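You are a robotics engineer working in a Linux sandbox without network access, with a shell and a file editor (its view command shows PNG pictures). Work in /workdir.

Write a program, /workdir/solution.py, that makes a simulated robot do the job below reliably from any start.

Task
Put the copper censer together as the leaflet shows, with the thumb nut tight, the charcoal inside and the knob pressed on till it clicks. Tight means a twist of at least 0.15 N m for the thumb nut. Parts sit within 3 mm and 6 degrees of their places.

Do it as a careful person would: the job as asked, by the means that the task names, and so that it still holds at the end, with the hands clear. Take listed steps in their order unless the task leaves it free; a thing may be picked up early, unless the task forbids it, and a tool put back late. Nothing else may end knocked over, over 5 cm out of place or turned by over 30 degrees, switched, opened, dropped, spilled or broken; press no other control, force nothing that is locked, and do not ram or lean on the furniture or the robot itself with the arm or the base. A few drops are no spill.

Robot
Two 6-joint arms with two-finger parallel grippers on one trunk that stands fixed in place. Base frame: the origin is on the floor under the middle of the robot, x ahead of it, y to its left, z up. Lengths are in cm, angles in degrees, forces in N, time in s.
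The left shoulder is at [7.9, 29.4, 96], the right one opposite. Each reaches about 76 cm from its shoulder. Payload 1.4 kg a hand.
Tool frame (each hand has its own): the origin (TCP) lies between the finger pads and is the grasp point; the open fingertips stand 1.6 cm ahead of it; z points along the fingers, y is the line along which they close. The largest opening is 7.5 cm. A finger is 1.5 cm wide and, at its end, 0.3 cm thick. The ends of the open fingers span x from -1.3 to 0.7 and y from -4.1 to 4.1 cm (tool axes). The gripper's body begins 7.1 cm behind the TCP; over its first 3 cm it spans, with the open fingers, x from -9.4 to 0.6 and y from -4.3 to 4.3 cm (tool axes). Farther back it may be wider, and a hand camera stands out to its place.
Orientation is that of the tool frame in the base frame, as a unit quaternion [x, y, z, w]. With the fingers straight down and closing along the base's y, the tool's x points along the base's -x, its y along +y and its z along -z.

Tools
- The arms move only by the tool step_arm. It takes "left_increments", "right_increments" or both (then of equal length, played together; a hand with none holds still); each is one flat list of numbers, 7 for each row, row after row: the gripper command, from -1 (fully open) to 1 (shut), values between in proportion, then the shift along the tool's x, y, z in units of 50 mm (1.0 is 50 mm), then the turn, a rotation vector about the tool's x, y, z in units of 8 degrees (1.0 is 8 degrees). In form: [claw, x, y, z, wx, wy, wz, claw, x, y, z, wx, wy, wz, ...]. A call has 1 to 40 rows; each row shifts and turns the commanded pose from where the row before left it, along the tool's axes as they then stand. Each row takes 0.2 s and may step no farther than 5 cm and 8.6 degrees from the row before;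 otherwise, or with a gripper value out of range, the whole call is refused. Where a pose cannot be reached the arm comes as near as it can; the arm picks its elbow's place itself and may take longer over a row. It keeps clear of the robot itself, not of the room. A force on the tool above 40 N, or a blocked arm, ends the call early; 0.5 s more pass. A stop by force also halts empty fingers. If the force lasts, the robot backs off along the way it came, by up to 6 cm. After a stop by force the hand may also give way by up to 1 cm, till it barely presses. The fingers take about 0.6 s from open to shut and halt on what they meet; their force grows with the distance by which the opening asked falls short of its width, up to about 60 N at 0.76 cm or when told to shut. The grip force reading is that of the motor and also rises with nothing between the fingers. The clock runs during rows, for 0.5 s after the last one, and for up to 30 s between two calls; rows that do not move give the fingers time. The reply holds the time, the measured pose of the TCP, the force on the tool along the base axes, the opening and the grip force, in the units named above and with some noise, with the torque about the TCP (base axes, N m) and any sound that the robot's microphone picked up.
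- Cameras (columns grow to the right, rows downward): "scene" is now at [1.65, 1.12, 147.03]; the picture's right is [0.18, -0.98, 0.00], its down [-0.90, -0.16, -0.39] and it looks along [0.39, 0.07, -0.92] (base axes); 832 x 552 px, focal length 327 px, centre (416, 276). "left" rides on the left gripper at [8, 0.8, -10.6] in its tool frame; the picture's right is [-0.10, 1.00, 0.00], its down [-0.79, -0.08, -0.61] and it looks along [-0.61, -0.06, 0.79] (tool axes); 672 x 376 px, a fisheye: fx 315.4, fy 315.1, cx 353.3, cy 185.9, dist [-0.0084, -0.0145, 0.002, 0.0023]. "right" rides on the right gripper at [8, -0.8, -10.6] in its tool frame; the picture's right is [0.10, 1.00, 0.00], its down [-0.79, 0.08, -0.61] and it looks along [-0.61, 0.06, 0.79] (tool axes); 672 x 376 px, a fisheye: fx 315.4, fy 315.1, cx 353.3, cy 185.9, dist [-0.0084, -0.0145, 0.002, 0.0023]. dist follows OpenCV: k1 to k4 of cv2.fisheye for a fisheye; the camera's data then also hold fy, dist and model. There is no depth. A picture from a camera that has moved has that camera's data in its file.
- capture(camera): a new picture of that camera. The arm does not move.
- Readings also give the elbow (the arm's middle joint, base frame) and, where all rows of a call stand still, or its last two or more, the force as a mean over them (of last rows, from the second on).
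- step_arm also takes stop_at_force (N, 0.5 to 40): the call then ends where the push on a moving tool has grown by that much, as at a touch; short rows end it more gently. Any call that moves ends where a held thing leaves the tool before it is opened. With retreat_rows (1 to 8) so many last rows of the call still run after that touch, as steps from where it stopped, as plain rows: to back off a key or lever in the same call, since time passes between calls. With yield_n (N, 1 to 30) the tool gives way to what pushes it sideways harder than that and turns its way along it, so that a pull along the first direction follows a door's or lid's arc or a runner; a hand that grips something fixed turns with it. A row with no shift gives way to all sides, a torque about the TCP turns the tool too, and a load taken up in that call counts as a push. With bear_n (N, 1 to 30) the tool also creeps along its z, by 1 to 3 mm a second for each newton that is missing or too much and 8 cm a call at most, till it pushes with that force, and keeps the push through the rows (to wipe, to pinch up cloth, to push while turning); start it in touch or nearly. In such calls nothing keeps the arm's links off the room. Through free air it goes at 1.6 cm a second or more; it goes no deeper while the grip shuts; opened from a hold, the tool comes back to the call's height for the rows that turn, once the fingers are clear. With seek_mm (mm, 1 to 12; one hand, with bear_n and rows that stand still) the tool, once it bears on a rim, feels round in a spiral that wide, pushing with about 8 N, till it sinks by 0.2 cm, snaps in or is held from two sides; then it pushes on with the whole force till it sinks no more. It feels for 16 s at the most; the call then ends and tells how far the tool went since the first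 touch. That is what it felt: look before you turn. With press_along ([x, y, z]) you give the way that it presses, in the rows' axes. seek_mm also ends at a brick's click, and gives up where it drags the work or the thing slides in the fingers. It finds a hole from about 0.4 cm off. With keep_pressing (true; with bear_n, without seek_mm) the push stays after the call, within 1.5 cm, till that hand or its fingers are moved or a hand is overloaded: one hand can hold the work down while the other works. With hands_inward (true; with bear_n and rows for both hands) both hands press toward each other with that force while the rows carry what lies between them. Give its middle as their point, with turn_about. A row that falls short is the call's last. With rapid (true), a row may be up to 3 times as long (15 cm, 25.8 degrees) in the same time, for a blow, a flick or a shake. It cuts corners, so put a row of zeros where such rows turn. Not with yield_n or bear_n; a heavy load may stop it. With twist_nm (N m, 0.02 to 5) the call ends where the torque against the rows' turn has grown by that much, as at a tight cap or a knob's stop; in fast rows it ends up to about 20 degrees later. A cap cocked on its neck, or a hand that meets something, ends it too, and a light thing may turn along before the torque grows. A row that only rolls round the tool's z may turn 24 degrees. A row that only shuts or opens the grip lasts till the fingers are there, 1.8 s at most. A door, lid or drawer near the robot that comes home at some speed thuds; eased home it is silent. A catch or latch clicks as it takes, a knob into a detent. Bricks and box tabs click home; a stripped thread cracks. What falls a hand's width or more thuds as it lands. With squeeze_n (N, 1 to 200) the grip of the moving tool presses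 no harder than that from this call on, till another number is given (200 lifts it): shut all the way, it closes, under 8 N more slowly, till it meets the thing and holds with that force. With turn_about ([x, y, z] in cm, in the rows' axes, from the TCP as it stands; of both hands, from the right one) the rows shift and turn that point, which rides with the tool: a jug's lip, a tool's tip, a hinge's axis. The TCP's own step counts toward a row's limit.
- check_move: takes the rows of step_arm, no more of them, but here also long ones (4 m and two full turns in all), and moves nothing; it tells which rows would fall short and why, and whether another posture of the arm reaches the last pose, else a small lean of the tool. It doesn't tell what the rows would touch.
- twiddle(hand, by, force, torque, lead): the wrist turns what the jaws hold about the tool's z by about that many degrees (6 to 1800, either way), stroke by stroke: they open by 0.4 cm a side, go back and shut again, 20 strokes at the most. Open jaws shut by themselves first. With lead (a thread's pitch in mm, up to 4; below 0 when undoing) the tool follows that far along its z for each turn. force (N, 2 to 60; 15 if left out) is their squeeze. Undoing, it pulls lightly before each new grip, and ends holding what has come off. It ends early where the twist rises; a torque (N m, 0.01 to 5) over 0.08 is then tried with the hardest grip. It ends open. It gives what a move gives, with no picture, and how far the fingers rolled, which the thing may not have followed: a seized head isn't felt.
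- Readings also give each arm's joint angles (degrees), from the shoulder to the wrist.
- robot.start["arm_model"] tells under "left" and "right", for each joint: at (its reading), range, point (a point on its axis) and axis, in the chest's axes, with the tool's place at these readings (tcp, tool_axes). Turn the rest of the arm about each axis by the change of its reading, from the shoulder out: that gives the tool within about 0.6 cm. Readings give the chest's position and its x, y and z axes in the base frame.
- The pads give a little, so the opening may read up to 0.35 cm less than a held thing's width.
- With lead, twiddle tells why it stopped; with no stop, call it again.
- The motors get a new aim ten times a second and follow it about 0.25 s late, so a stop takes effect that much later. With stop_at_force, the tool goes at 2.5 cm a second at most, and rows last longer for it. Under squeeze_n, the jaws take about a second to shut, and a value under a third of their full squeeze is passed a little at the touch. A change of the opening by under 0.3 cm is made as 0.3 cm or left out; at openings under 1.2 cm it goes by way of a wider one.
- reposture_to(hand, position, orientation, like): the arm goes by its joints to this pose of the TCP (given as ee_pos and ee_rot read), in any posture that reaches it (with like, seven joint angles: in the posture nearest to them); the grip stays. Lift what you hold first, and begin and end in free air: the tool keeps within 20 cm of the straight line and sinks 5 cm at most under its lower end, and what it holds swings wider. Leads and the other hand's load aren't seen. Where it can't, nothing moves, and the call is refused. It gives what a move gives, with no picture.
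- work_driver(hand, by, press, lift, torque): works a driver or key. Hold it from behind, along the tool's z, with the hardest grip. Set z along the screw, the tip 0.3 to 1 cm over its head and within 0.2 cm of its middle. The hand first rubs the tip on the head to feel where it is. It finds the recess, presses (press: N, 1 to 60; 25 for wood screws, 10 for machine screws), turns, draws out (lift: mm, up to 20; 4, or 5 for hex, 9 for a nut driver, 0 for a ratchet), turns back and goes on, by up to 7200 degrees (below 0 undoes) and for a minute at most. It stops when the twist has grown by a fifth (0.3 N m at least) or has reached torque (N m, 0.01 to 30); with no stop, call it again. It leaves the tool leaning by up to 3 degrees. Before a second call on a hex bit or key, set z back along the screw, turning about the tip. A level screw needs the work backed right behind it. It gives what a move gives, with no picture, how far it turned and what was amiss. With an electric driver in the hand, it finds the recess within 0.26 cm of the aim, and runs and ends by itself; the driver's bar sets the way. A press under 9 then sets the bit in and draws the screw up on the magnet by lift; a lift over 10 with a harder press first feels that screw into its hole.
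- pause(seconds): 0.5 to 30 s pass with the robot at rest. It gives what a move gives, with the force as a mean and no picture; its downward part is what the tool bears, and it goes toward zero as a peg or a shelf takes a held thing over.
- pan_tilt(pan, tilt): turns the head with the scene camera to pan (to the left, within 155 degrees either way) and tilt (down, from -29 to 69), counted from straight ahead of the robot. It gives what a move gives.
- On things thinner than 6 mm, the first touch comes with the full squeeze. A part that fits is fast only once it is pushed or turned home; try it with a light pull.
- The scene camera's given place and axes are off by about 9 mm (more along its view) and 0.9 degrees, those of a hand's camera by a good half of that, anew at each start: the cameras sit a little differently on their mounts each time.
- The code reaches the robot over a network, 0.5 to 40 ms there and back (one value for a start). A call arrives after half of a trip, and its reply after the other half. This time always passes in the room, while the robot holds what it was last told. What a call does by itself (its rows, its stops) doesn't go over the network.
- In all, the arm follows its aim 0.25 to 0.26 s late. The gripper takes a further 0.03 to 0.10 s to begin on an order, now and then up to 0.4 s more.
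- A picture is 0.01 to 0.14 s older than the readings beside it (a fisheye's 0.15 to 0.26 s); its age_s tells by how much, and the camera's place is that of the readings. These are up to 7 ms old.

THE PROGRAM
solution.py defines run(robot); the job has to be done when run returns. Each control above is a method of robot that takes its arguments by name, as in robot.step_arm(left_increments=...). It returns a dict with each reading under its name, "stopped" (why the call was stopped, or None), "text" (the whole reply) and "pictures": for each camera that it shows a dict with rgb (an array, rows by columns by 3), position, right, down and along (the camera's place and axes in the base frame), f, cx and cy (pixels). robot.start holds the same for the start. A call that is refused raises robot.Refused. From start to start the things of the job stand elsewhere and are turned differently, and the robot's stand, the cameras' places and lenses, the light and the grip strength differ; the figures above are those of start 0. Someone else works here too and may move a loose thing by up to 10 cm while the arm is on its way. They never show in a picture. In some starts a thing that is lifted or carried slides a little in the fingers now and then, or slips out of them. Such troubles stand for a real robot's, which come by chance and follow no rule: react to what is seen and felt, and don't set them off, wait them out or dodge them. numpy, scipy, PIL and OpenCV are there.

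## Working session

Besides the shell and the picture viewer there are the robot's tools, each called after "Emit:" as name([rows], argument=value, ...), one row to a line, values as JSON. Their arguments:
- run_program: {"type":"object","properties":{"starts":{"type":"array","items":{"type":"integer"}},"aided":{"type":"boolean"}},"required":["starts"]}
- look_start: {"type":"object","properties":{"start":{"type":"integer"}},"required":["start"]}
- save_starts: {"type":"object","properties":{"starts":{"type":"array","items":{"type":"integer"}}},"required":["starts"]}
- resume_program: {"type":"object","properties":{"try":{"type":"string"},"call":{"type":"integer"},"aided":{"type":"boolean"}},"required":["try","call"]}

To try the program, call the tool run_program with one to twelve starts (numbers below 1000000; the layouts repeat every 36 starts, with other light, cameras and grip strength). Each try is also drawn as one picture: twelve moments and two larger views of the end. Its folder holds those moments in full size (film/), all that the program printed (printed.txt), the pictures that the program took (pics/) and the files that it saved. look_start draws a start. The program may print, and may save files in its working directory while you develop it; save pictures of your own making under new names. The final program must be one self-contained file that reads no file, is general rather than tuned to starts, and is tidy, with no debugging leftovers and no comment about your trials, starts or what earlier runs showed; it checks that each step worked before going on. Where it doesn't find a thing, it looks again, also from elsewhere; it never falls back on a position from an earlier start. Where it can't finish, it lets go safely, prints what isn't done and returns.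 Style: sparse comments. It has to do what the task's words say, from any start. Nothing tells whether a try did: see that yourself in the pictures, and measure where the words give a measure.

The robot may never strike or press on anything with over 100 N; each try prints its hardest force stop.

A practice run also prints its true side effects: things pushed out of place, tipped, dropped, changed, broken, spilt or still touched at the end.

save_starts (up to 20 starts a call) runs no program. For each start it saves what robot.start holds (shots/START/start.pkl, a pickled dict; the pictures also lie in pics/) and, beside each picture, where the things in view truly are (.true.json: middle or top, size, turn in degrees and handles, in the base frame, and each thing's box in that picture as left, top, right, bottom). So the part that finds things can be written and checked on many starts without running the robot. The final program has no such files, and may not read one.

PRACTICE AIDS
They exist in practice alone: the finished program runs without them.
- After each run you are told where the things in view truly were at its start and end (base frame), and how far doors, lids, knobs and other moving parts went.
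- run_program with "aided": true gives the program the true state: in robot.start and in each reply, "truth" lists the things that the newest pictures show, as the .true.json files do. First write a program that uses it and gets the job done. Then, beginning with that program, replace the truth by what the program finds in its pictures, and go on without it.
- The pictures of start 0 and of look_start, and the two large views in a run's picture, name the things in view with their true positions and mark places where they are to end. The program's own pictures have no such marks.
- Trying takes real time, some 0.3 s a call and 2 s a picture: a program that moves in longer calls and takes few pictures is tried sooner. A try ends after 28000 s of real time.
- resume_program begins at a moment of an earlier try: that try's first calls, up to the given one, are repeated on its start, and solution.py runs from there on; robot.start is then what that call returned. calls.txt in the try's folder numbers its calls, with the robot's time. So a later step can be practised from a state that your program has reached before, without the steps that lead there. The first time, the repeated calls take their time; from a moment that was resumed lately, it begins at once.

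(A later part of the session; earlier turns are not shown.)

```bash
cd /workdir; cat dev/t52.py; cat dev/t53.py; cat dev/plan.py
```

```text
exec(open('/workdir/dev/lib.py').read())
for _f in ('hands','right','task'): exec(compile(open(f'/workdir/dev/{_f}.py').read(), _f+'.py', 'exec'))
import re
TRUTH={}
class FakeRobot:
    def __init__(s,st): s.start=pickle.load(open(f'/workdir/shots/{st%36}/start.pkl','rb'))
def state(run,n,name):
    B=Builder(FakeRobot(int(run.split('start')[1])))
    l=[l for l in replay(run) if l['n']==n][0]; cam,P,_=load_look(l)
    B.parts=P
    for k,p in P.items(): p.fitted=k=='foot' or (k!=name and p.at[2]>75 and np.linalg.norm((p.at-P['foot'].at)[:2])<1)
    b=[x for x in open(f'/workdir/runs/{run}/dbg.txt') if ' bounds ' in x][0]
    v=[float(x) for x in re.findall(r'-?\d+\.\d+',b.replace('float64',''))]
    B.bounds=(v[0],v[1:3],v[3:6]); return B,cam,P[name],l
if __name__=='__main__':
  for run,n,name,at,tilt,head in (('047_start312',266,'nut',[45.73,4.41,84.22],156,-175),('047_start317',367,'nut',[42.63,-3.91,83.82],89,-41),('047_start319',168,'dish',[51.16,13.5,79.75],105,-11),('047_start319',168,'dish',[50.0,13.7,79.45],76,168)):
    B,cam,part,l=state(run,n,name); part.at=np.array(at); part.up=tipping(head,tilt)@UP; part.fallen=True
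    g=B.turning_grasps(part,B.others(part))
    print(run,len(g),'foot',B.parts['foot'].at,'mid',part.middle())
    ok=[(round(c),lean,yaw,t,[a.name for a in B.arms if a.reaches(*taking_pose(part,yaw,lean,side),4.0)]) for c,lean,side,yaw,t in sorted(g)]
    print([o for o in ok if o[-1]][:8], len([o for o in ok if o[-1]])); print(ok[:10]); print(B.turning_route(part))
__name__='x'
exec(open('/workdir/dev/t52.py').read())
for run,n,name,at,tilt,head in (('047_start312',266,'nut',[45.73,4.41,84.22],156,-175),('047_start317',367,'nut',[42.63,-3.91,83.82],89,-41)):
    B,cam,part,l=state(run,n,name); part.at=np.array(at); part.up=tipping(head,tilt)@UP
    bowl=B.parts['bowl']; others=[o for o in B.others(part) if o is not bowl]
    for w in (4.8,3.8):
        balls=hand_balls(w); out=[]
        for lean in range(-178,180,4):
            for yaw in range(0,360,15):
                p,R=taking_pose(part,yaw,lean,0); pitch,bank=np.degrees(np.arcsin(-R[2,:2].clip(-1,1)))
                if R[2,2]<-0.6 and -38.5<pitch<46.5 and abs(bank)<16:
                    c=p+balls[:,:3]@R.T-bowl.at; g=np.maximum(4.4-np.hypot(c[:,0],c[:,1]),c[:,2]-4.96)-balls[:,3]
                    out.append((round(g.min(),2),int(g.argmin()),round(room(p,R,balls,others,B.bounds[2]),2),lean,yaw,round(pitch),best_stage(lean,STAGES)[1],[a.name[0] for a in B.arms if a.reaches(p,R,4)]))
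        out.sort(reverse=True); print(run,w,[tuple(float(v) if isinstance(v,np.floating) else v for v in o) for o in out[:7]])


Grip = namedtuple('Grip', 'height opening squeeze width weight lean most_lean release')
GRIPS = {'foot': Grip(5.2, 3.5, 60, 0.55, 8, 15, 45, 0.6),
         'stem': Grip(3.3, 5.0, 60, 2.7, 0.2, 15, 28, 0.6),
         'dish': Grip(0.9, 7.5, 40, 5.55, 0.5, 15, 28, 0.6),
         'bowl': Grip(4.0, 2.6, 60, 0.45, 1.5, 15, 28, 0.6),
         'nut': Grip(1.1, 4.8, 50, 2.6, 0.5, 10, 18, 0.7),
         'pan': Grip(2.6, 7.2, 20, 4.9, 0.8, 15, 28, 0.45),
         'disc': Grip(1.3, 5.4, 10, 3.2, 0.1, 15, 22, 0.4),
         'lid': Grip(4.9, 4.0, 50, 1.6, 1.5, 15, 28, 0.6),
         'knob': Grip(1.3, 4.6, 60, 2.35, 0.1, 10, 20, 0.6)}
BOSS = Grip(0.3, 5.6, 60, 3.25, 1.5, 15, 28, 0.6)
PAD, TIP, FAR_TIP = np.array([[0.0, 0.0, 1.0], [0.7, 0.0, 1.6], [-0.2, 0.0, 1.6]])
RIM, RIM_SLOPE, NUT_REACH = 4.5, 11, 49.5

# Balls (x, y, z, radius; tool axes) that enclose a finger and the rest of the hand.
FINGER_BALLS = np.array([[0.3, 0.15, 1.3, 0.35], [0.2, 0.25, 0.2, 0.5], [-1.0, 0.25, 0.0, 0.45], [0.0, 0.5, -1.5, 0.8],
                         [-2.3, 0.5, -1.5, 0.7], [-0.4, 0.9, -3.5, 1.2], [-4.0, 0.9, -3.5, 1.1], [-0.8, 1.4, -6.0, 1.6],
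                         [-4.0, 1.4, -6.0, 1.6], [-6.5, 1.4, -6.0, 1.5]])
BODY_BALLS = np.array([[x, y, -8.7, 1.7] for x in (-1.0, -4.4, -7.8) for y in (-2.8, 0, 2.8)]
                      + [[8.8, 0, -11.6, 3.2], [4.0, 0, -11.5, 2.0], [-4.3, 0, -13.5, 4.0], [-4.3, 0, -20, 4.5]])


def grip_of(name, side):
    """The bowl is pinched by its rim, on the left or right side; upside down, it is taken by the boss under it."""
    return BOSS if name == 'bowl' and not side else GRIPS[name]


def opening_for(part, side):
    """How far the fingers open to take a part; on the censer there is less room."""
    grip = grip_of(part.name, side)
    return grip.width + 1.2 if part.at[2] > TABLE + 5 else grip.opening


def grasp_pose(name, at, yaw, lean, side):
    """The tool's pose to hold a part that stands at `at`."""
    R = attitude(yaw, lean, -RIM_SLOPE * side)
    return at + UP * grip_of(name, side).height + side * RIM * attitude(yaw, 0)[:, 1] - R @ PAD, R


def taking_pose(part, yaw, lean, side):
    """The same for a part as it lies, with the angles in its own axes and the fingertips clear of its support."""
    p, R = (part.axes() @ v for v in grasp_pose(part.name, np.zeros(3), yaw, lean, side))
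    tip = p[2] + min(TIP @ R[2], FAR_TIP @ R[2]) - abs(R[2, 1]) * grip_of(part.name, side).opening / 2
    return part.at + p + UP * max(0.1 - tip - part.shape.depth(part.up), 0), R


def least_lean(arm, p):
    """How far the tool has to lean for the arm to reach these points with ease."""
    lean = np.radians(np.arange(0, 61))
    out = np.linalg.norm(p[..., :2] - arm.base, axis=-1)[..., None] + 4.3 * np.cos(lean) - 24.1 * np.sin(lean) - 2
    up = p[..., 2:] + 24.1 * np.cos(lean) + 4.3 * np.sin(lean) - 96
    return (np.hypot(out, up) > 48.6).sum(-1)


def hand_balls(width, hold=None):
    finger = FINGER_BALLS + [0, width / 2, 0, 0]
    balls = [finger, finger * [1, -1, 1, 1], BODY_BALLS]
    if hold is not None:
        circle = ring(12) @ hold.axes().T * hold.shape.radius
        circles = [hold.at + circle / 2, hold.at + circle] + [hold.point(hold.shape.height) + circle] * hold.shape.solid
        balls += [np.c_[points, np.full(12, 0.1)] for points in circles]
    return np.vstack(balls)


def posts(bodies):
    """Upright cylinders (x, y, radius, top) that enclose the bodies."""
    out = []
    for body in bodies:
        x, y, z = body.middle()
        radius = body.shape.radius + body.spare + np.linalg.norm((body.at - [x, y, z])[:2]) / 2
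        out += [[x, y, radius, body.top()]] if body.shape.solid else \
            [[x, y, radius, body.at[2] + SEATS['stem']], [x, y, 0.3 + body.spare, body.top()]]
    return np.array(out).reshape(-1, 4)


def room(p, R, balls, bodies, leaflet):
    """The hand's least gap to the bodies, the leaflet, the robot's shelf and the table, for one or many poses."""
    c = p[..., None, :] + balls[:, :3] @ np.swapaxes(R, -1, -2)
    gaps = [np.where((c[..., 1] > leaflet[1]) & (c[..., 1] < leaflet[2]),
                     0.92 * (leaflet[0] - c[..., 0]) + 0.39 * (c[..., 2] - TABLE), 99),
            np.hypot(np.maximum(c[..., 0] - 16, 0), np.maximum(np.abs(c[..., 2] - 87) - 4, 0)),
            np.where(balls[:, 2] < -7, c[..., 2] - TABLE + np.sign(balls[:, 0]), 99)]
    for x, y, radius, top in posts(bodies):
        aside, above = np.hypot(c[..., 0] - x, c[..., 1] - y) - radius, c[..., 2] - top
        gaps.append(np.where((aside > 0) & (above > 0), np.hypot(aside, above), np.maximum(aside, above)))
    return (np.min(gaps, 0) - balls[:, 3]).min(-1)


Route = namedtuple('Route', 'cost arm lean side yaw end_yaw end tilt', defaults=[0])
EXTRA_MOVE, HOPELESS = 25, 1000


class Planner(Bench):
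    """Chooses the arm, the grasp and the places on the table."""

    def best_yaw(self, arm, name, at, leans, side, bodies, rise):
        """The cheapest clear heading for holding a part at `at` and up to `rise` above: (cost, yaw), or None."""
        if least_lean(arm, grasp_pose(name, at + UP * rise, arm.heading(at), leans[0], side)[0]) > max(*leans, 0) + 2:
            return None
        options, balls = [], hand_balls(grip_of(name, side).opening)
        for twist in (0, 12, -12, 25, -25, 40, -40, 60, -60, 85, -85)[7 * (min(leans) < -10):]:
            poses = [grasp_pose(name, at, arm.heading(at) + twist, lean, side) for lean in leans]
            gap = min(room(p + UP * [[0], [5]], R, balls, bodies, self.bounds[2]).min() for p, R in poses)
            if gap > 0.3:
                options.append((0.3 * abs(twist) + 20 * max(1.5 - gap, 0), twist, poses))
            if gap > 1.5 and min(leans) >= 0:
                break
        for cost, twist, poses in sorted(options, key=lambda option: option[0]):
            if all(arm.reaches(p, R, rise) for p, R in poses):
                return cost, arm.heading(at) + twist
        return None

    def route(self, part, start, end, bodies):
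        """The best way for one hand to take a part from `start` to `end`, on the table or on the censer; or None."""
        grip, best, on_censer = GRIPS[part.name], None, end[2] > TABLE + 1
        most = grip.most_lean + self.leeway if on_censer else 47 + self.leeway // 2
        rise = max(ROD - SEATS[part.name], 0) + 1.5 if on_censer else 2.0
        reach = NUT_REACH + self.leeway / 10 if part.name == 'nut' and on_censer else np.inf
        arms = [arm for arm in self.arms if np.linalg.norm(end[:2] - arm.base) <= reach]
        for lean in [*range(grip.lean, most, 4), most]:
            cost = lean + 0.08 * max(lean - 23, 0) ** 2
            for arm in arms:
                for side in (1, -1) if part.name == 'bowl' else (0,):
                    if best and best.cost < cost:
                        return best
                    first = self.best_yaw(arm, part.name, start, [lean], side, bodies, 2.0)
                    last = first and self.best_yaw(arm, part.name, end, [lean], side,
                                                   [body for body in bodies if not (on_censer and body.fitted)], rise)
                    if last and (not best or cost + first[0] + 2 * last[0] < best.cost):
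                        best = Route(cost + first[0] + 2 * last[0], arm, lean, side, first[1], last[1], end)
        return best

    def spots(self, part, bodies):
        """Places on the table for a part, and their gaps to each of the bodies."""
        front, (low, high), leaflet = self.bounds
        radius = part.shape.radius
        xs, ys = np.arange(max(front + radius + 1.5, 30), 64, 1.0), np.arange(low + radius, high - radius, 1.0)
        spots = np.stack(np.meshgrid(xs, ys, [TABLE]), -1).reshape(-1, 3)
        spots = spots[spots[:, 0] + radius + 3 < leaflet[0]]
        needs = [radius + body.shape.radius + body.spare * (not body.fitted) for body in bodies]
        gaps = [np.linalg.norm((spots - body.at)[:, :2], axis=1) - need for body, need in zip(bodies, needs)]
        return spots, np.array(gaps).reshape(len(bodies), len(spots))

    def free_place(self, arm, part, leans, side):
        """The roomiest place where the hand can hold the part at each of these leans, with its heading; or None."""
        others, raised = self.others(part), RIM * (grip_of(part.name, side) is BOSS)
        spots, gaps = self.spots(part, others)
        cost = 3 * np.maximum(least_lean(arm, spots + UP * 9) - max(min(leans), 0), 0) - np.minimum(gaps.min(0), 9)
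        cost += 0.1 * np.abs(np.linalg.norm(spots[:, :2] - arm.base, axis=1) - 41)
        cost += 0.05 * np.linalg.norm(spots - part.at, axis=1)
        cost[gaps.min(0) < 1.5] = np.inf
        for _ in range(40):
            if np.isinf(cost.min(initial=np.inf)):
                break
            spot = spots[cost.argmin()]
            way = self.best_yaw(arm, part.name, spot + UP * raised, leans, side, others, 2.0)
            if way:
                return spot, way[1]
            cost[np.linalg.norm(spots - spot, axis=1) < 2.5] = np.inf
        return None

    def staging(self, part, site, now, then):
        """A route to a place from where one hand can take the part on to the censer, costed with that; or None."""
        grip, seat, best = GRIPS[part.name], site + UP * SEATS[part.name], None
        spots, gaps = self.spots(part, now + then)
        leans, taking, giving = (np.array([least_lean(arm, at + UP * (grip.height + 4)) for arm in self.arms])
                                 for at in (spots, part.at[None], seat[None]))
        onward, gap = np.maximum(leans, giving).min(0), gaps.min(0)
        cost = np.maximum(np.maximum(leans, taking).min(0), grip.lean) + np.maximum(onward, grip.lean)
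        cost = cost + 4 * np.maximum(6 - gap, 0) + 2 * np.maximum(16 - np.linalg.norm(spots - site, axis=1), 0)
        cost += 0.1 * np.linalg.norm(spots - part.at, axis=1)
        cost[(gap < 1.8) | (onward > grip.most_lean + self.leeway)] = np.inf
        for _ in range(15):
            if cost.min(initial=np.inf) > (best.cost - EXTRA_MOVE - 8 if best else HOPELESS):
                break
            k = cost.argmin()
            last = self.route(part, spots[k], seat, then)
            first = last and self.route(part, part.at, spots[k], now)
            total = first and first.cost + last.cost + 4 * max(6 - gap[k], 0) + EXTRA_MOVE
            if first and (not best or total < best.cost):
                best = first._replace(cost=total)
            cost[np.linalg.norm(spots - spots[k], axis=1) < 3] = np.inf
        return best

    def next_move(self, part, site, bodies):
        """The route straight to the censer, or to a better place first; None if there is neither."""
        direct = self.route(part, part.at, site + UP * SEATS[part.name], bodies)
        if direct and direct.cost < 75:
            return direct
        return min(filter(None, [direct, self.staging(part, site, bodies, bodies)]), key=lambda r: r.cost, default=None)

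    def unblocking_move(self, part, site):
        """A loose part that keeps this one from the censer, with the route that takes it away; or None."""
        for other in sorted(self.others(part), key=lambda other: np.linalg.norm(other.at - part.at)):
            rest = [body for body in self.others(part) if body is not other]
            route = not other.fitted and self.next_move(part, site, rest)
            if route:
                kept_clear = [Part(part.name, np.r_[at[:2], TABLE], spare=3) for at in (part.at, route.end)]
                away = self.staging(other, site, self.others(other), self.others(other) + kept_clear)
                if away:
                    return other, away
        return None

    def at_turn(self, part, site):
        """What will stand on the table when it is this part's turn; the censer with room to spare."""
        earlier = list(SEATS)[:list(SEATS).index(part.name)]
        stack = [Part(name, site + UP * SEATS[name], fitted=True, spare=1.2) for name in earlier]
        return stack + [other for other in self.others(part) if other.name not in earlier]

    def clearing_moves(self, site):
        """The moves that bring the foot to the site and leave no part barred by the growing censer, with their cost."""
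        foot, cost, moves = self.parts['foot'], 0, []
        before = {part: part.at for part in self.standing()}
        loose = [part for part in self.standing() if not part.fitted]
        barring = [part for part in loose
                   if np.linalg.norm(part.at - site) < foot.shape.radius + part.shape.radius + 1.2]
        for part in barring + [foot] + [part for part in loose if part not in barring]:
            then = self.at_turn(part, site)
            if part is foot:
                if np.linalg.norm(site - foot.at) < 1:
                    continue
                route = self.route(foot, foot.at, site, self.others(foot))
                cost += EXTRA_MOVE
            else:
                route = part not in barring and self.next_move(part, site, then)
                if route:
                    cost += route.cost
                    continue
                route = self.staging(part, site, self.others(part), then)
            cost += route.cost if route else HOPELESS * (1 + (part is foot or part in barring))
            if route:
                moves.append((part, route))
                part.at = route.end
        for part, at in before.items():
            part.at = at
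        return cost, moves

    def choose_site(self):
        """Where to build, well in from the table's edge: the likeliest places are each thought through to the end."""
        foot = self.parts['foot']
        spots, gaps = self.spots(foot, self.others(foot))
        spots, gaps = np.vstack([foot.at, spots]), np.c_[np.full(len(gaps), 9), gaps]
        far = np.array([np.linalg.norm(spots[:, :2] - arm.base, axis=1) for arm in self.arms])
        strain = 4 * np.maximum(36 - far.min(0), 0) + 5 * np.maximum(far.min(0) - 44, 0)
        strain += 2.5 * np.maximum(self.bounds[0] + 12 - spots[:, 0], 0)
        strain[far.min(0) > NUT_REACH - 1.5] += HOPELESS
        crowding = (40 * (gaps < 1.2) + 1.5 * np.clip(4 - gaps, 0, 3)).sum(0)
        promise = strain + 2 * np.clip(far.max(0) - 46, 0, 20) + crowding
        promise[0] = strain[0] - 100
        best = (np.inf, foot.at)
        for _ in range(14):
            k = promise.argmin()
            best = min(best, (strain[k] + self.clearing_moves(spots[k])[0], spots[k]), key=lambda b: b[0])
            promise[np.linalg.norm(spots - spots[k], axis=1) < 3] = np.inf
        return best[1]
```

```bash
cd /workdir; for r in 324 325 326 327 328 329 330 331; do echo == $r; awk '/DROP nut/{f=1} f' runs/048_start$r/dbg.txt | grep -E "LIES|DROP|TROUBLE|RETRY|pick|shift" | grep -v sight | head -12 | cut -c1-170; done
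```

```text
== 324
222 DROP nut TRUE nut off [ 1.  -0.3] z 2.16 tilt 2 rel 216 base yaw 73
225 DROPPED nut TRUE nut off [ 1.6 -0.3] z 0.16 tilt 11 rel 205 base yaw 73
225 RETRY the nut slipped out (test)
237 LOOK left p [42.06  8.78 88.75] shift [-0.59 -0.26  0.19] twist [-3.22  1.84  1.3 ] foot[-0.48  0.01] stem[-0.48  0.01] dish[-0.48  0.01] bowl[-0.48  0.01] pan[-0.68 
237    LIES nut 1.04:10/166 1.04:93/-30 1.02:10/166 1.02:10/167 1.02:10/166 11
237    LIES AT [44.09  8.39 82.63] [-0.59  0.06  0.01]
242 LOOK right p [44.4   8.47 88.8 ] shift [-0.27 -0.58 -0.65] twist [ 1.25 -0.14 -0.59] foot[-0.49  0.02] stem[-0.49  0.02] dish bowl[-0.49  0.02] pan[-0.82 -0.07] disc[
242 RETRY the thumb nut is not where it was
255 LOOK left p [38.54 18.29 93.57] shift [-0.56 -0.23  0.31] twist [-2.93  2.17  1.37] foot[-0.63 -0.15] stem[-0.63 -0.15] dish[-0.63 -0.15] bowl[-0.63 -0.15] disc[-0.73
259 LOOK right p [ 38.78 -10.06  94.18] shift [-0.47 -0.63 -0.3 ] twist [ 0.92 -0.52 -0.68] foot[-0.49  0.05] stem[-0.49  0.05] dish[-0.49  0.05] bowl[-0.49  0.05] disc[-
263 LOOK left p [38.62 34.1  93.41] shift [-0.57  0.1   0.24] twist [-3.08  1.46  1.38] foot[-0.51 -0.51] stem[-0.51 -0.51] dish[-0.51 -0.51] bowl[-0.51 -0.51] knob[-0.39
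268 LOOK right p [ 38.94 -25.8   93.87] shift [-0.5  -0.52  0.01] twist [ 1.24 -0.92 -0.63] pan[-0.59 -0.29] disc[-0.61 -0.15] lid[-0.47 -0.24] 
== 325
214 DROP nut TRUE nut off [ 1.1 -0.5] z 2.06 tilt 4 rel 238 base yaw -136
217 DROPPED nut TRUE nut off [ 1.5 -0.4] z 0.16 tilt 11 rel 223 base yaw -136
217 RETRY the nut slipped out (test)
229 LOOK left p [41.78  4.08 88.8 ] shift [ 0.34  0.3  -0.18] twist [ 1.1   0.01 -1.  ] foot[ 0.13 -0.12] stem[ 0.13 -0.02] dish bowl[ 0.13 -0.12] pan[0.22 0.05] disc[0.1
229    LIES nut 1.13:11/154 1.12:10/154 1.08:11/155 1.08:11/155 0.69:85/-55 11
229    LIES AT [42.71  3.67 82.63] [ 0.12 -0.09  0.01]
234 LOOK right p [43.15  3.65 89.21] shift [ 0.02 -0.26 -0.46] twist [ 0.25 -1.49  2.41] foot[0.45 0.25] stem dish bowl[0.45 0.25] pan[0.69 0.26] 
234 RETRY the thumb nut is not where it was
247 LOOK left p [38.9  13.22 93.45] shift [ 0.37  0.38 -0.09] twist [ 0.9  -0.26 -0.71] foot[ 0.36 -0.02] stem[0.36 0.08] dish[ 0.36 -0.02] bowl[ 0.36 -0.02] pan[0.56 0.0
252 LOOK right p [ 39.25 -15.05  94.09] shift [ 0.08 -0.25 -0.01] twist [-1.49 -1.88  2.69] foot[ 0.21 -0.05] stem[0.21 0.05] dish[ 0.21 -0.05] bowl[ 0.21 -0.05] pan[ 0.4
256 LOOK left p [38.99 28.83 93.24] shift [ 0.3   0.25 -0.23] twist [ 0.63 -1.12 -0.69] foot[ 0.41 -0.05] stem[0.41 0.05] dish[ 0.41 -0.05] bowl[ 0.41 -0.05] knob[0.31 0.
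260 LOOK right p [ 39.23 -31.03  93.73] shift [ 0.14 -0.28  0.19] twist [-1.32 -2.83  3.07] pan[ 0.26 -0.  ] disc[0.41 0.24] lid[0.42 0.07] 
== 326
202 DROP nut TRUE nut off [-0.1 -1.3] z 1.86 tilt 4 rel 249 base yaw 54
205 DROPPED nut TRUE nut off [ 0.1 -1.5] z 0.26 tilt 12 rel 245 base yaw 54
205 RETRY the nut slipped out (test)
217 LOOK left p [39.81 11.39 93.7 ] shift [-0.02  0.06 -0.11] twist [-1.87  1.64  1.75] foot[0.03 0.02] stem[-0.07  0.12] dish[-0.07  0.12] bowl[-0.07  0.02] disc[-0.08  
222 LOOK right p [ 39.51 -16.12  93.54] shift [ 0.08 -0.05 -0.18] twist [ 0.38  0.42 -0.05] foot[0.01 0.06] stem[-0.09  0.16] dish[-0.09  0.16] bowl[-0.09  0.06] lid[0.05
226 LOOK left p [39.68 27.55 93.44] shift [-0.02  0.03 -0.08] twist [-1.86  1.33  1.67] knob[-0.07  0.18] 
230 LOOK right p [ 39.41 -32.08  93.56] shift [ 0.04 -0.   -0.09] twist [ 0.09 -0.32  0.09] foot[0.05 0.11] stem[-0.05  0.21] dish[-0.05  0.21] bowl[-0.05  0.11] pan[0.05
234 LOOK left p [39.74 -3.07 93.38] shift [-0.04 -0.25 -0.18] twist [-1.32  1.94  1.74] foot[0.09 0.08] stem[-0.01  0.18] dish[-0.01  0.18] bowl[-0.01  0.08] pan[0.05 0.2
238 LOOK right p [39.35 -2.09 93.15] shift [ 0.09 -0.09 -0.34] twist [ 0.43  0.22 -0.05] foot[-0.01  0.16] stem[-0.11  0.26] dish[-0.11  0.26] bowl[-0.11  0.16] knob[-0.0
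241 LOOK right p [ 44.71 -10.43  89.07] shift [ 0.08  0.05 -0.22] twist [ 0.74  0.14 -0.17] foot[0.08 0.07] stem[-0.02  0.17] dish[-0.02  0.17] bowl[-0.02  0.07] lid[-0.0
241    LIES nut 1.02:13/85 0.98:13/87 0.95:13/88 0.79:48/19 0.77:72/-15 12
241    LIES AT [ 44.66 -11.68  82.67] [-0.05  0.06 -0.06]
== 327
204 DROP nut TRUE nut off [-0.9 -0.6] z 1.76 tilt 3 rel 123 base yaw -25
207 DROPPED nut TRUE nut off [-1.2 -0.6] z 0.26 tilt 14 rel 130 base yaw -25
207 RETRY the nut slipped out (test)
219 LOOK left p [33.18  8.94 93.76] shift [-0.03 -0.1   0.21] twist [-2.   -0.   -1.82] foot[ 0.09 -0.06] stem[ 0.19 -0.06] dish[ 0.09 -0.06] bowl[-0.01 -0.06] knob[ 0.21
223 LOOK right p [ 32.94 -18.93  93.59] shift [ 0.3  -0.69 -0.3 ] twist [ 2.17  0.68 -1.85] foot[ 0.29 -0.11] stem[ 0.39 -0.11] dish[ 0.29 -0.11] bowl[ 0.19 -0.11] disc[ 
227 LOOK left p [32.83 25.06 93.37] shift [-0.08  0.07  0.34] twist [-2.39 -0.77 -1.27] foot[ 0.2  -0.49] stem[ 0.3  -0.49] dish[ 0.2  -0.49] bowl[ 0.1  -0.49] knob[ 0.43
231 LOOK right p [ 33.21 -34.61  93.77] shift [ 0.15 -0.37 -0.27] twist [ 2.23 -0.07 -1.89] foot[ 0.35 -0.25] stem[ 0.45 -0.25] dish[ 0.35 -0.25] bowl[ 0.25 -0.25] pan[ 0
235 LOOK left p [33.09 -5.66 93.03] shift [ 0.08 -0.27  0.11] twist [-1.82 -0.08 -2.07] foot[ 0.25 -0.18] stem[ 0.35 -0.18] dish[ 0.25 -0.18] bowl[ 0.15 -0.18] pan[ 0.18 
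239 LOOK right p [33.41 -5.24 93.25] shift [ 0.51 -0.76 -0.41] twist [ 2.69  0.56 -2.24] foot[0.09 0.05] stem[0.19 0.05] dish[0.09 0.05] bowl[-0.01  0.05] disc[-0.09  0. 
242 LOOK right p [38.48 -2.99 89.09] shift [ 0.57 -0.69 -0.46] twist [ 2.96  0.32 -2.27] foot[ 0.3  -0.01] stem[ 0.4  -0.01] dish bowl[ 0.2  -0.01] disc[-0.19 -0.06] knob
242    LIES nut 0.84:142/-163 0.84:31/24 0.83:22/18 0.82:22/17 0.80:23/16 14
242    LIES AT [37.74 -3.58 83.02] [ 1.04  0.24 -0.93]
== 328
226 DROP nut TRUE nut off [-1.1 -0.5] z 2.16 tilt 3 rel 272 base yaw 162
229 DROPPED nut TRUE nut off [-1.2 -0.6] z 0.26 tilt 13 rel 274 base yaw 162
229 RETRY the nut slipped out (test)
241 LOOK left p [39.81  1.38 88.87] shift [-0.17  0.17 -0.25] twist [-1.01 -0.53  0.86] foot[-0.09  0.03] stem[-0.09  0.03] dish[-0.09 -0.07] bowl[-0.09  0.03] pan[-0.18 
241    LIES nut 1.08:15/19 1.08:14/18 1.06:15/18 1.05:14/16 0.78:104/119 13
241    LIES AT [38.83  0.65 82.69] [-0.14  0.09 -0.04]
244 LOOK left p [38.53  0.65 89.47] shift [-0.12  0.07 -0.33] twist [-0.78 -0.54  0.73] foot[-0.18  0.23] stem[-0.18  0.23] dish[-0.18  0.13] bowl[-0.18  0.23] pan[-0.22 
244 RETRY the thumb nut is not where it was
256 LOOK left p [39.33 15.4  93.66] shift [-0.13  0.12 -0.02] twist [-0.9  -0.59  0.86] foot[-0.2   0.09] stem[-0.2   0.09] dish[-0.2  -0.01] bowl[-0.2   0.09] pan[-0.27 
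260 LOOK right p [ 39.75 -12.61  94.12] shift [-0.03  0.06  0.03] twist [-0.33 -0.49 -1.71] foot[-0.14  0.32] stem[-0.14  0.32] dish[-0.14  0.22] bowl[-0.14  0.32] pan[-0
264 LOOK left p [39.3  31.24 93.35] shift [-0.11  0.19 -0.03] twist [-1.22 -1.49  1.22] foot[-0.2   0.05] stem[-0.2   0.05] dish[-0.2  -0.05] bowl[-0.2   0.05] knob[-0.23
268 LOOK right p [ 39.68 -28.73  93.66] shift [-0.08 -0.09  0.07] twist [-0.38 -1.14 -1.77] foot[-0.18  0.57] stem[-0.18  0.57] dish[-0.18  0.47] bowl[-0.18  0.57] pan[-0
== 329
371 DROP nut TRUE nut off [ 0.2 -1.1] z 1.86 tilt 5 rel 275 base yaw -19
374 DROPPED nut TRUE nut off [ 0.2 -1.2] z 0.26 tilt 14 rel 278 base yaw -19
374 RETRY the nut slipped out (test)
386 LOOK right p [41.24 -5.06 89.57] shift [-0.1   0.44  0.28] twist [-5.    0.66 -1.34] foot[-0.08 -0.93] stem[-0.08 -0.93] dish[-0.08 -0.93] bowl[ 0.02 -0.93] pan[-0.29
386    LIES nut 1.12:15/90 1.10:15/90 1.06:14/91 0.99:162/-119 0.89:46/-8 14
386    LIES AT [41.76 -5.8  82.69] [-0.04 -0.98 -0.04]
389 LOOK right p [41.55 -6.29 89.54] shift [-0.12  0.44  0.16] twist [-5.8   0.56 -1.38] foot[ 0.16 -0.93] stem[ 0.16 -0.93] dish[ 0.16 -0.93] bowl[ 0.26 -0.93] 
389 RETRY the thumb nut is not where it was
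401 LOOK left p [39.25 11.54 93.43] shift [ 0.21  0.07 -0.33] twist [ 1.99 -1.65 -3.04] foot[-0.11 -0.69] stem[-0.11 -0.69] dish[-0.11 -0.69] bowl[-0.01 -0.69] knob[-0.1 
405 LOOK right p [ 39.01 -16.34  93.86] shift [-0.09  0.3   0.45] twist [-5.35  0.79 -1.15] foot[-0.15 -0.56] stem[-0.15 -0.56] dish[-0.15 -0.56] bowl[-0.05 -0.56] pan[-0
409 LOOK left p [39.03 27.64 93.44] shift [ 0.2  -0.01 -0.32] twist [ 1.76 -2.15 -2.99] foot[-0.11 -0.52] stem[-0.11 -0.52] dish[-0.11 -0.52] bowl[-0.01 -0.52] knob[-0.09
413 LOOK right p [ 38.71 -32.62  93.68] shift [-0.22 -0.26  0.41] twist [-5.68  0.4  -0.74] foot[0.1  0.23] stem[0.1  0.23] dish[0.1  0.23] bowl[0.2  0.23] pan[-0.25 -0.2
== 330
273 DROP nut TRUE nut off [0.4 0.8] z 1.86 tilt 2 rel 59 base yaw -105
276 DROPPED nut TRUE nut off [1.2 2.6] z 0.86 tilt 130 rel 98 base yaw -105
276 RETRY the nut slipped out (test)
288 LOOK right p [ 41.37 -11.56  89.11] shift [ 0.92 -1.96 -0.67] twist [ 4.3  -1.07 -0.37] foot[ 0.8  -1.12] stem[ 0.8  -1.02] dish[ 0.8  -1.12] bowl[ 0.8  -1.12] disc[ 
288    LIES nut 1.27:133/-113 1.19:133/-118 0.93:51/71 0.91:48/72 0.91:47/74 130
288    LIES AT [42.57 -9.21 84.31] [ 0.77 -0.95 -0.16]
288 RETRY the thumb nut has fallen over and cannot be stood up
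298 LOOK right p [42.46 -8.58 89.47] shift [ 0.95 -2.04 -0.73] twist [ 4.32 -1.34 -0.34] foot[ 0.74 -1.04] stem[ 0.74 -0.94] dish[ 0.74 -1.04] bowl[ 0.74 -1.04] pan[ 0.65
298    LIES nut 1.32:129/-112 1.30:129/-112 1.27:130/-113 1.24:131/-112 0.94:122/140 130
298    LIES AT [42.51 -9.22 84.31] [ 0.71 -0.92 -0.12]
298 RETRY the thumb nut has fallen over and cannot be stood up
308 LOOK right p [42.29 -8.38 89.64] shift [ 0.95 -2.03 -0.75] twist [ 4.28 -1.28 -0.36] foot[ 0.75 -1.06] stem[ 0.75 -0.96] dish[ 0.75 -1.06] bowl[ 0.75 -1.06] pan[ 0.65
== 331
319 DROP nut TRUE nut off [0.3 1. ] z 1.76 tilt 4 rel 98 base yaw -152
322 DROPPED nut TRUE nut off [0.8 1.4] z 0.06 tilt 0 rel 105 base yaw -152
322 RETRY the nut slipped out (test)
334 LOOK right p [ 48.88 -14.8   89.51] shift [0.24 0.63 0.01] twist [-0.61 -0.59  3.24] foot[0.5  0.56] stem[0.5  0.56] dish[0.6  0.56] bowl[0.4  0.56] pan[0.38 0.5 ] di
334    LIES nut 0.99:5/-3 0.90:1/49 0.90:1/53 0.87:0/106 0.87:1/77 0
334    LIES AT [ 49.46 -13.92  82.46] [ 0.46  0.58 -0.05]
338 LOOK right p [ 49.17 -14.25  88.7 ] shift [0.26 0.54 0.09] twist [-1.66 -0.98  3.13] foot[0.28 0.89] stem[0.28 0.89] dish[0.38 0.89] bowl[0.18 0.89] lid[0.3  1.16] 
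338 RETRY the thumb nut is not where it was
350 LOOK left p [40.23  9.64 94.04] shift [ 0.41  0.83 -0.12] twist [-0.75 -0.83 -2.73] foot[0.38 0.39] stem[0.38 0.39] dish[0.48 0.39] bowl[0.28 0.39] pan[0.43 0.49] kno
354 LOOK right p [ 40.4  -17.56  94.13] shift [0.16 0.63 0.21] twist [-0.7  -0.51  3.14] foot[0.56 0.53] stem[0.56 0.53] dish[0.66 0.53] bowl[0.46 0.53] disc[0.67 0.44] l
359 LOOK left p [40.43 25.64 94.01] shift [ 0.35  0.84 -0.01] twist [-0.96 -0.87 -2.77] knob[0.56 0.59] 
363 LOOK right p [ 40.42 -34.31  93.88] shift [0.15 0.49 0.19] twist [-1.5  -1.12  3.53] foot[0.62 0.8 ] stem[0.62 0.8 ] dish[0.72 0.8 ] bowl[0.52 0.8 ] disc[0.65 0.6 ] l
```

```bash
cd /workdir; cat dev/hands.py
```

```text
def require(missing):
    if missing:
        raise Trouble('cannot find the ' + ', the '.join(NAMES[part.name] for part in missing))


class Handler(Planner):
    """Takes parts up and puts them down."""

    def find(self, cam, groups):
        """Search a picture for lost groups of parts; gives those that it does not show."""
        for group in groups:
            base = group[0]
            fallen = self.bounds is not None and base.name in LIES
            poses = lies(base) if fallen else [(0, 0)]
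            ways = [group] if base.fitted else [[resting(base.shape, base.at, *pose)] for pose in poses]
            known = self.standing() + [body for body in self.refuted if body.shape is base.shape]
            finds = [(*find_on_table(cam, way, known, self.bounds and self.bounds[2]), way) for way in ways]
            _, at, way = max(finds, key=lambda find: find[0])
            if at is not None:
                shift = at - way[0].at
                for part, body in zip(group, way):
                    part.at, part.up, part.doubt = body.at + shift, body.up, 2.0 if self.bounds is None else 1.0
                    part.lost, part.missed, part.fallen = False, False, fallen
                dbg('found', base.name, round(_, 2), at, round(base.tilt()), (base.middle() - TRUTH[base.name]['centre'])[:2] if base.name in TRUTH else '')
        return [group for group in groups if group[0].lost]

    def survey(self):
        """Park both arms and find the parts in the scene picture; gives the groups that it does not show."""
        for arm in self.arms:
            self.park(arm)
        cam = self.scene()
        for group in self.groups():
            base, score = group[0], search(cam, group, 1.2, [part for part in self.standing() if part not in group])[0]
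            dbg('   still', base.name, score)
            if base.missed and base.fallen:
                self.refuted.append(Body(base.shape, base.at, base.up))
            for part in group:
                part.lost = base.missed or (score is not None and score < 0.4)
        lost = [part for part in self.parts.values() if part.lost and all(arm.load is not part for arm in self.arms)]
        groups = self.find(cam, grouped(lost))
        if groups:
            groups = self.find(self.scene(50), groups)
        if self.bounds is None and self.standing():
            self.bounds = find_bounds(cam, self.standing())
        return groups

    def seek(self, groups):
        """Look for lost groups with the hands' cameras; gives the parts that are not to be found."""
        for aside in (14, 30, 0) if self.bounds else ():
            for arm in self.arms:
                if groups and not arm.load:
                    self.overlook(arm, aside)
                    groups = self.find(arm.view, groups)
        if groups:
            self.refuted = []
        return [group[0] for group in groups]

    def overlook(self, arm, aside):
        """Look over the table with a hand's camera."""
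        middle = np.array([self.bounds[0] + 15, np.mean(self.bounds[1]), TABLE])
        top = max(part.top() for part in self.parts.values())
        p = np.array([min(middle[0] - 8, 40), middle[1] * 0.5 + arm.side * aside, max(TABLE + 19, top + 8)])
        self.travel(arm, p, attitude(arm.heading(middle), 16))
        self.look(arm)

    def get_bearings(self):
        """Find the parts, then look with each hand's camera, which also shows how far the scene camera is off."""
        require(self.seek(self.survey()))
        sighted = {part: part.at.copy() for part in self.standing() if part.doubt > 1}
        for arm in self.arms:
            self.overlook(arm, 9)
        shift = np.median([part.at - at for part, at in sighted.items()] or [np.zeros(3)], 0)
        front, span, leaflet = self.bounds
        self.bounds = (front + shift[0], np.add(span, shift[1]), np.add(leaflet, shift[[0, 1, 1]]))
        self.scene_shift = self.scene_shift + shift
        dbg('bounds', self.bounds, shift)

    def park(self, arm):
        p = np.array([20.0, arm.side * 50, 100])
        if np.linalg.norm(arm.p - p) > 5:
            if self.bounds is None:
                arm.follow(arm.sweep(arm.ik(p, attitude(arm.heading(p), 15))))
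            else:
                self.travel(arm, p, attitude(arm.heading(p), 15), 4.0)

    def within_reach(self, arm, p, R):
        """The pose, leaning further out where the arm would not reach it otherwise."""
        out, across, _ = attitude(arm.heading(p), 0).T * [[-1], [1], [1]]
        more = max(least_lean(arm, p) - np.degrees(np.arcsin(R[:, 2] @ out)), 0)
        if arm.ik(p, R, arm.q, spare=1) is not None:
            return p, R
        for extra in np.arange(more, more + 25, 4):
            if arm.ik(p, turn(-np.radians(extra) * across) @ R, spare=1) is not None:
                return p, turn(-np.radians(extra) * across) @ R
        return p, R

    def travel(self, arm, p, R, step=2.5):
        """Go to a pose by the lowest way that is clear."""
        for other in self.arms:
            if other is not arm and np.linalg.norm(p[:2] - [20, arm.side * 50]) > 5:
                self.park(other)
        balls = hand_balls(max(arm.width, FULL_OPEN * (1 - arm.claw) / 2), arm.hold)
        (p, R), best = self.within_reach(arm, p, R), None
        for z in np.arange(min(arm.p[2], p[2]), max(TABLE + 33, p[2] + 1), 2.0):
            start, end = (np.r_[at[:2], max(z, at[2])] for at in (arm.p, p))
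            rise = arm.way(*self.within_reach(arm, start, arm.R), 2.0) if start[2] > arm.p[2] + 0.1 else [arm.q]
            over = arm.ik(*self.within_reach(arm, end, R))
            if rise is None or over is None:
                continue
            across = arm.sweep(over, step, rise[-1])
            sink = arm.way(p, R, 1.5, over) if end[2] > p[2] + 0.1 else []
            if sink is None:
                continue
            ps, Rs = (np.array(v) for v in zip(*map(arm.fk, arm.sweep(over, 1.0, rise[-1]))))
            gaps = np.minimum(room(ps, Rs, balls, self.standing(), self.bounds[2]),
                              (ps[:, 2:] + Rs[:, 2] @ balls[:, :3].T - balls[:, 3]).min(1) - TABLE)
            margin = np.min(gaps - np.clip(0.6 + 0.3 * np.linalg.norm(ps - p, axis=1), 0, 2.5))
            if not best or margin > best[0]:
                best = (margin, rise + across + sink)
            if margin > 0:
                break
        if not best or best[0] < -2.5:
            raise Trouble(f'the {arm.name} arm has no clear way to {np.round(p)}')
        dbg('travel', arm.name, p, 'z', z, 'margin', round(best[0], 1), len(best[1]))
        arm.follow(best[1])
        dbg('   at', arm.p - p, np.degrees(turn_of(arm.R @ R.T)), 'sag', arm.sag)

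    def rise(self, arm, z):
        p, R = self.within_reach(arm, np.r_[arm.p[:2], z], arm.R)
        for _ in range(5):
            arm.go(p, R, step=1.0)
            dbg('   lift', arm.p - p, arm.sag)
            if arm.p[2] > z - 0.7:
                break

    def sight(self, arm, part, ignored=None):
        if part not in self.look(arm, part, ignored):
            next(group for group in self.groups() if part in group)[0].missed = True
            raise Trouble(f'the {NAMES[part.name]} is not where it was')
        if not part.fitted:
            self.check_table()

    def check_table(self):
        for part in self.standing():
            if part.missed:
                raise Trouble(f'the {NAMES[part.name]} is not where it was')

    def grasp(self, part, route):
        arm, grip = route.arm, grip_of(part.name, route.side)

        def pose(above):
            p, R = taking_pose(part, route.yaw, route.lean, route.side)
            return p + above * unit(UP - R[2, 1] * R[:, 1]), R

        dbg('PICK', part.name, route[2:], arm.name)
        p, R = pose(0)
        clear = part.top() - (p + R @ PAD)[2] + 0.8
        arm.claw = 1 - 2 * opening_for(part, route.side) / FULL_OPEN
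        self.travel(arm, *pose(clear + 3.5))
        self.sight(arm, part)
        for _ in range(4):
            if not part.fallen and arm.ik(*pose(0), spare=2.3) is None:
                route = route._replace(lean=route.lean + 1.5)
                dbg('   leaning', route.lean)
        arm.go(*self.within_reach(arm, *pose(clear + 0.5 + max(abs(R[2, 0]) - 0.45, 0) * 3)), step=0.9)
        self.sight(arm, part)
        arm.go(*pose(0.1), step=0.7)
        self.sight(arm, part)
        p, R = pose(0)
        dbg('   miss', arm.p - p)
        if np.linalg.norm((arm.p - p)[:2]) > 0.7:
            arm.go(p, R, step=0.5)
        arm.place(PAD, p + R @ PAD, 0.15, 0.22)
        dbg('   miss', arm.p - p)
        if np.linalg.norm(arm.spot(PAD) - p - R @ PAD) > 0.75:
            raise Trouble(f'the fingers do not get round the {NAMES[part.name]}')
        arm.grip(0, grip.squeeze, 6)
        dbg('   width', arm.width, 'moved', arm.p - p)
        if abs(arm.width - grip.width) > 0.3:
            raise Trouble(f'the fingers missed the {NAMES[part.name]}')
        part.lost, part.fitted = True, part.name == 'foot'
        arm.load, arm.hold, arm.route = part, part.moved(arm.R.T, -arm.R.T @ arm.p), route
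        arm.hold_seen = False
        arm.bear(grip.weight)
        if not route.side:
            arm.hold.at[1] -= arm.hold.point(grip.height)[1]

    def pick(self, part, route):
        arm = route.arm
        self.grasp(part, route)
        self.rise(arm, arm.p[2] + 2.0)
        meant = arm.hold.middle()
        self.look(arm)
        if np.linalg.norm(arm.hold.middle() - meant) > 1.1:
            raise Trouble(f'the {NAMES[part.name]} is badly held')

    def holding_pose(self, arm, at, yaw):
        """The tool's pose that has the held part at `at`: upright, or tipped as its route says."""
        Q = tipping(yaw, arm.route.tilt)
        R = Q @ attitude(yaw, arm.route.lean, -RIM_SLOPE * arm.route.side)
        askew = np.cross(R @ arm.hold.up, Q @ UP)
        R = turn(askew / max(np.linalg.norm(askew) / 0.06, 1) if arm.route.tilt else askew) @ R
        return at - R @ arm.hold.at, R

    def let_go(self, arm, gap):
        """Let the support take the weight, then open by `gap` on either side."""
        part = arm.load
        arm.bear(0)
        arm.press(PAD, 0)
        part.at[:2], part.doubt, part.lost = arm.held().at[:2], 0.5, False
        arm.load = arm.hold = None
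        arm.grip(min(arm.width + 2 * gap, FULL_OPEN), rows=4)

    def withdraw(self, arm, part):
        """Rise from a part; at first by the shoulder alone, so that the fingers do not stray sideways."""
        top = max(other.top() for other in self.standing()
                  if np.linalg.norm((other.at - part.at)[:2]) < 1)
        arm.dip(PAD, min(arm.spot(PAD)[2] + 1.6, part.top() + 1.0))
        self.rise(arm, max(top + 3.2, arm.p[2] + 1.0))

    def lower(self, arm, at, yaw, step=0.6, pushes=4):
        """Lower the held part till it rests at `at`; gives how far it stays above that."""
        arm.go(*self.holding_pose(arm, at - UP * 0.15, yaw), step=step, free=False)
        for _ in range(pushes):
            dbg('   lower', arm.held().at - at)
            if arm.held().at[2] < at[2] + 0.05:
                break
            arm.push(-0.4 * UP)
        return arm.held().at[2] - at[2]

    def shift_part(self, part, route):
        self.pick(part, route)
        self.put_down(route.arm, route.end, route.end_yaw)

    def put_down(self, arm, spot, yaw):
        part = arm.load
        goal = resting(part.shape, spot, yaw, arm.route.tilt)
        self.travel(arm, *self.holding_pose(arm, goal.at + UP * 2.0, yaw))
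        self.look(arm)
        self.lower(arm, goal.at, yaw)
        self.look(arm)
        part.at, part.up, part.fallen = goal.at, goal.up, part.fallen or arm.route.tilt != 0
        self.let_go(arm, 0.6)
        self.withdraw(arm, part)
        if not part.fallen:
            self.sight(arm, part)

    def put_aside(self, arm):
        place = self.free_place(arm, arm.load, [arm.route.lean + arm.route.tilt], arm.route.side)
        if not place:
            raise Trouble(f'there is no room for the {NAMES[arm.load.name]}')
        self.put_down(arm, *place)
```

```bash
cd /workdir; cat dev/bench.py
```

```text
class Part(Body):
    def __init__(self, name, at, fitted=False, spare=0.0):
        super().__init__(SHAPES[name], at)
        self.name, self.fitted, self.spare = name, fitted or name == 'foot', spare
        self.doubt, self.stray, self.route = 2.0, np.zeros(2), None
        self.lost = self.missed = self.fallen = False


def grouped(parts):
    """The censer as far as it is built, then each loose part."""
    stack = [part for part in parts if part.fitted]
    return [stack] * bool(stack) + [[part] for part in parts if not part.fitted]


class Bench:
    """What is known of the parts, and the ways of looking at them."""

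    def __init__(self, robot):
        self.link = Link(robot)
        self.arms = self.link.arms
        self.parts = {name: Part(name, TABLE * UP) for name in BY_SIZE}
        for part in self.parts.values():
            part.lost = True
        self.scene_shift, self.bounds, self.leeway, self.retries = np.zeros(3), None, 0, 0
        self.refuted, self.presumed, self.twists = [], [], []

    def standing(self):
        return [self.parts[name] for name in SEATS if not self.parts[name].lost]

    def others(self, part):
        return [other for other in self.standing() if other is not part]

    def groups(self):
        return grouped(self.standing())

    def seat(self, name):
        return np.r_[self.parts['foot'].at[:2], TABLE + SEATS[name]]

    def leave(self, part):
        """Count a part as being on the censer; the nut is at the top of its thread."""
        part.at, part.up = self.seat(part.name), UP
        part.fitted, part.lost, part.missed, part.fallen = True, False, False, False
        if part.name == 'nut':
            part.at[2] = TABLE + ROD - 0.22

    def scene(self, tilt=57):
        self.link.call('pan_tilt', pan=0, tilt=tilt)
        cam = Camera(self.link.call('capture', camera='scene')['pictures']['scene'])
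        cam.at = cam.at + self.scene_shift
        cam.grey = table_colour(cam)
        cam.looks, cam.hidden = materials(cam, cam.grey), np.zeros(cam.rgb.shape[:2], np.float32)
        return cam

    def picture(self, arm):
        """A picture of the hand's camera, with the tool's pose."""
        arm.rest()
        cam = Camera(self.link.call('capture', camera=arm.name)['pictures'][arm.name])
        p, R, axes, _ = arm.chain(arm.q)
        if arm.mount is None:
            offset, contrast = find_mount(cam, p, R, arm.width)
            if contrast < 0.25:
                raise Trouble(f'the {arm.name} camera does not show its fingers')
            arm.mount = ((cam.at - p) @ R, R.T @ cam.R, offset)
        place, facing, offset = arm.mount
        R = cam.R @ facing.T
        p, R = cam.at - R @ place + arm.shift, turn(arm.twist @ axes[3:]) @ R
        cam.at, cam.R = p + R @ (place + offset), R @ facing
        if arm.grey is None:
            arm.grey = table_colour(cam)
        cam.looks, cam.hidden = materials(cam, arm.grey), finger_mask(cam, p, R, arm.width)
        return cam, p, R

    def look(self, arm, wanted=None, ignored=None):
        """Fit the hand's true pose, the held part and the places of the parts in view; gives the parts seen."""
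        cam, p, R = self.picture(arm)
        gone = np.linalg.norm(arm.p - arm.seen_from)
        arm.doubt = arm.doubt + np.diag(np.r_[[0.05 + 0.008 * gone] * 3, [np.radians(0.3 + 0.025 * gone)] * 3] ** 2)
        arm.seen_from = arm.p
        if arm.load:
            self.check_hold(arm, cam, p, R)
        held = [arm.hold.moved(R, p)] if arm.load else []
        found = []
        for group in filter(None, ([part for part in group if part is not ignored] for group in self.groups())):
            middle = np.mean([part.middle() for part in group], 0)
            far = np.linalg.norm(middle - cam.at)
            if far < 48 and unit(middle - cam.at) @ cam.R[:, 2] > 0.45 and not group[0].missed:
                blur = np.sqrt(group[0].doubt ** 2 + arm.doubt[0, 0] + arm.doubt[3, 3] * far ** 2)
                reach = np.clip(2.5 * blur, 2.5 if wanted in group else 1.0, 4.5)
                others = [part for part in self.standing() if part not in group] + held
                score, shift = search(cam, group, reach, others, (0.95, 1.0, 1.05) if blur > 0.8 else (1.0,))
                dbg('   search', group[-1].name, score and round(score, 2), shift, round(reach, 1))
                if score and score > (0.5 if group[0].shape.solid else 0.35):
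                    found.append((group, middle, shift))
                elif score is not None and score < 0.2 and not group[0].fitted:
                    group[0].missed = in_view(cam, group[0], others) > 0.3 + far / 150
                    dbg('! MISSED' if group[0].missed else '   search hidden', group[0].name)
        seen = self.fit_view(arm, cam, p, found, held)
        arm.view = cam
        dbg_look(self, arm, cam, seen)
        return seen

    def fit_view(self, arm, cam, p, found, held):
        """Least squares for the hand's pose (six numbers) and each found group's place on the table (two each)."""
        n = 6 + 2 * len(found)
        prior = np.diag(np.r_[np.zeros(6), np.repeat([group[0].doubt ** -2 for group, _, _ in found], 2)])
        prior[:6, :6] = np.linalg.inv(arm.doubt)

        def rows(i, X, G):
            J = np.zeros((len(G), n))
            J[:, :6], J[:, 6 + 2 * i:8 + 2 * i] = -np.c_[G, np.cross(X - p, G)], G[:, :2]
            return J

        H, g = prior.copy(), np.zeros(n)
        for i, (_, middle, shift) in enumerate(found):
            G = Body(None, middle, middle + shift - cam.at).axes().T * [[1], [1], [0.08]]
            G *= cam.f[0] / np.linalg.norm(middle - cam.at) / 1.5
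            J = rows(i, middle, G)
            H, g = H + J.T @ J, g + J.T @ G @ shift
        x, at, R, shares = np.linalg.solve(H, g), cam.at, cam.R, []
        for reach in (6, 4, 3, 2, 2, 0):
            cam.at, cam.R = p + x[:3] + turn(x[3:6]) @ (at - p), turn(x[3:6]) @ R
            if not reach:
                break
            bodies = {part: Body(part.shape, part.at, part.up) for part in self.standing()}
            for i, (group, _, _) in enumerate(found):
                for part in group:
                    bodies[part].at[:2] += x[6 + 2 * i:8 + 2 * i]
            front = [body.moved(turn(x[3:6]), p + x[:3] - turn(x[3:6]) @ p) for body in held]
            H, g, shares = prior.copy(), -prior @ x, []
            for i, (group, _, _) in enumerate(found):
                fits = []
                for part in group:
                    others = [body for other, body in bodies.items() if other is not part] + front
                    X, G, offset, weight, share = evidence(cam, bodies[part], others, reach)
                    J = rows(i, X, G)
                    H, g = H + J.T @ (J * weight[:, None]), g + J.T @ (weight * offset)
                    clash = any(within(bodies[part], bodies[other]) for other in self.others(part))
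                    fits.append((share * (part.fitted or part.fallen or not clash), len(X) + 1e-6))
                shares.append(np.average(*np.array(fits).T[:1], weights=np.array(fits)[:, 1]))
            x = x + np.linalg.solve(H, g)
        dbg('   fit', x[:3], np.degrees(x[3:6]), ' '.join(f'{f[0][-1].name}:{s:.2f}' for f, s in zip(found, shares)))
        if min(shares, default=1) < 0.3:
            cam.at, cam.R = at, R
            return self.fit_view(arm, cam, p, [f for f, s in zip(found, shares) if s > min(shares)], held)
        arm.correct(x[:3], x[3:6])
        arm.doubt = np.linalg.inv(H)[:6, :6]
        for i, (group, _, _) in enumerate(found):
            for part in group:
                part.at[:2] += x[6 + 2 * i:8 + 2 * i]
                part.doubt = 0.5
        return [part for group, _, _ in found for part in group]

    def check_hold(self, arm, cam, p, R):
        """Fit the held part in the fingers. After the first look, only a clearly better fit counts as a slide."""
        body, others = arm.hold.moved(R, p), self.standing()
        if body.shape.mark and body.at[2] < TABLE + SEATS[arm.load.name] + 3.5 and \
                np.linalg.norm((body.at - self.parts['foot'].at)[:2]) < 5:
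            return
        points = max((~match(cam, body, others, 2)[4]).sum(), 15)

        def score(fit):
            return on_edges(*match(cam, fit, others, 2)[2:]) / points

        best, near = body, fit_body(cam, body, others, 0.1, 1.5)[0]
        dbg('   hold', round(score(body), 2), round(score(near), 2), (near.at - body.at) @ R, np.degrees(near.up - body.up) @ R)
        if score(near) > max(score(body) + 0.25 * arm.hold_seen, 0.35):
            best = near
        if score(near) < 0.7:
            pad, (across, closing, _) = p + R @ PAD, R.T
            starts = [body.moved(np.eye(3), search(cam, [body], 1.2, others, (0.95, 1.0, 1.05))[1])]
            pivots = map(turn, 0.15 * np.array([across, -across, closing, -closing]))
            starts += [body.moved(Q, pad - Q @ pad) for Q in pivots]
            slid = max((fit_body(cam, start, others, 0.6, 8, (10, 7, 5, 3, 2, 2))[0] for start in starts), key=score)
            dbg('   hold again', round(score(slid), 2), (slid.at - body.at) @ R, np.degrees(slid.up - body.up) @ R)
            if score(slid) > max(score(near) + 0.15, 0.55) and np.linalg.norm(slid.middle() - body.middle()) < 1.6:
                best = slid
        arm.hold, arm.hold_seen = best.moved(R.T, -R.T @ p), True
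```

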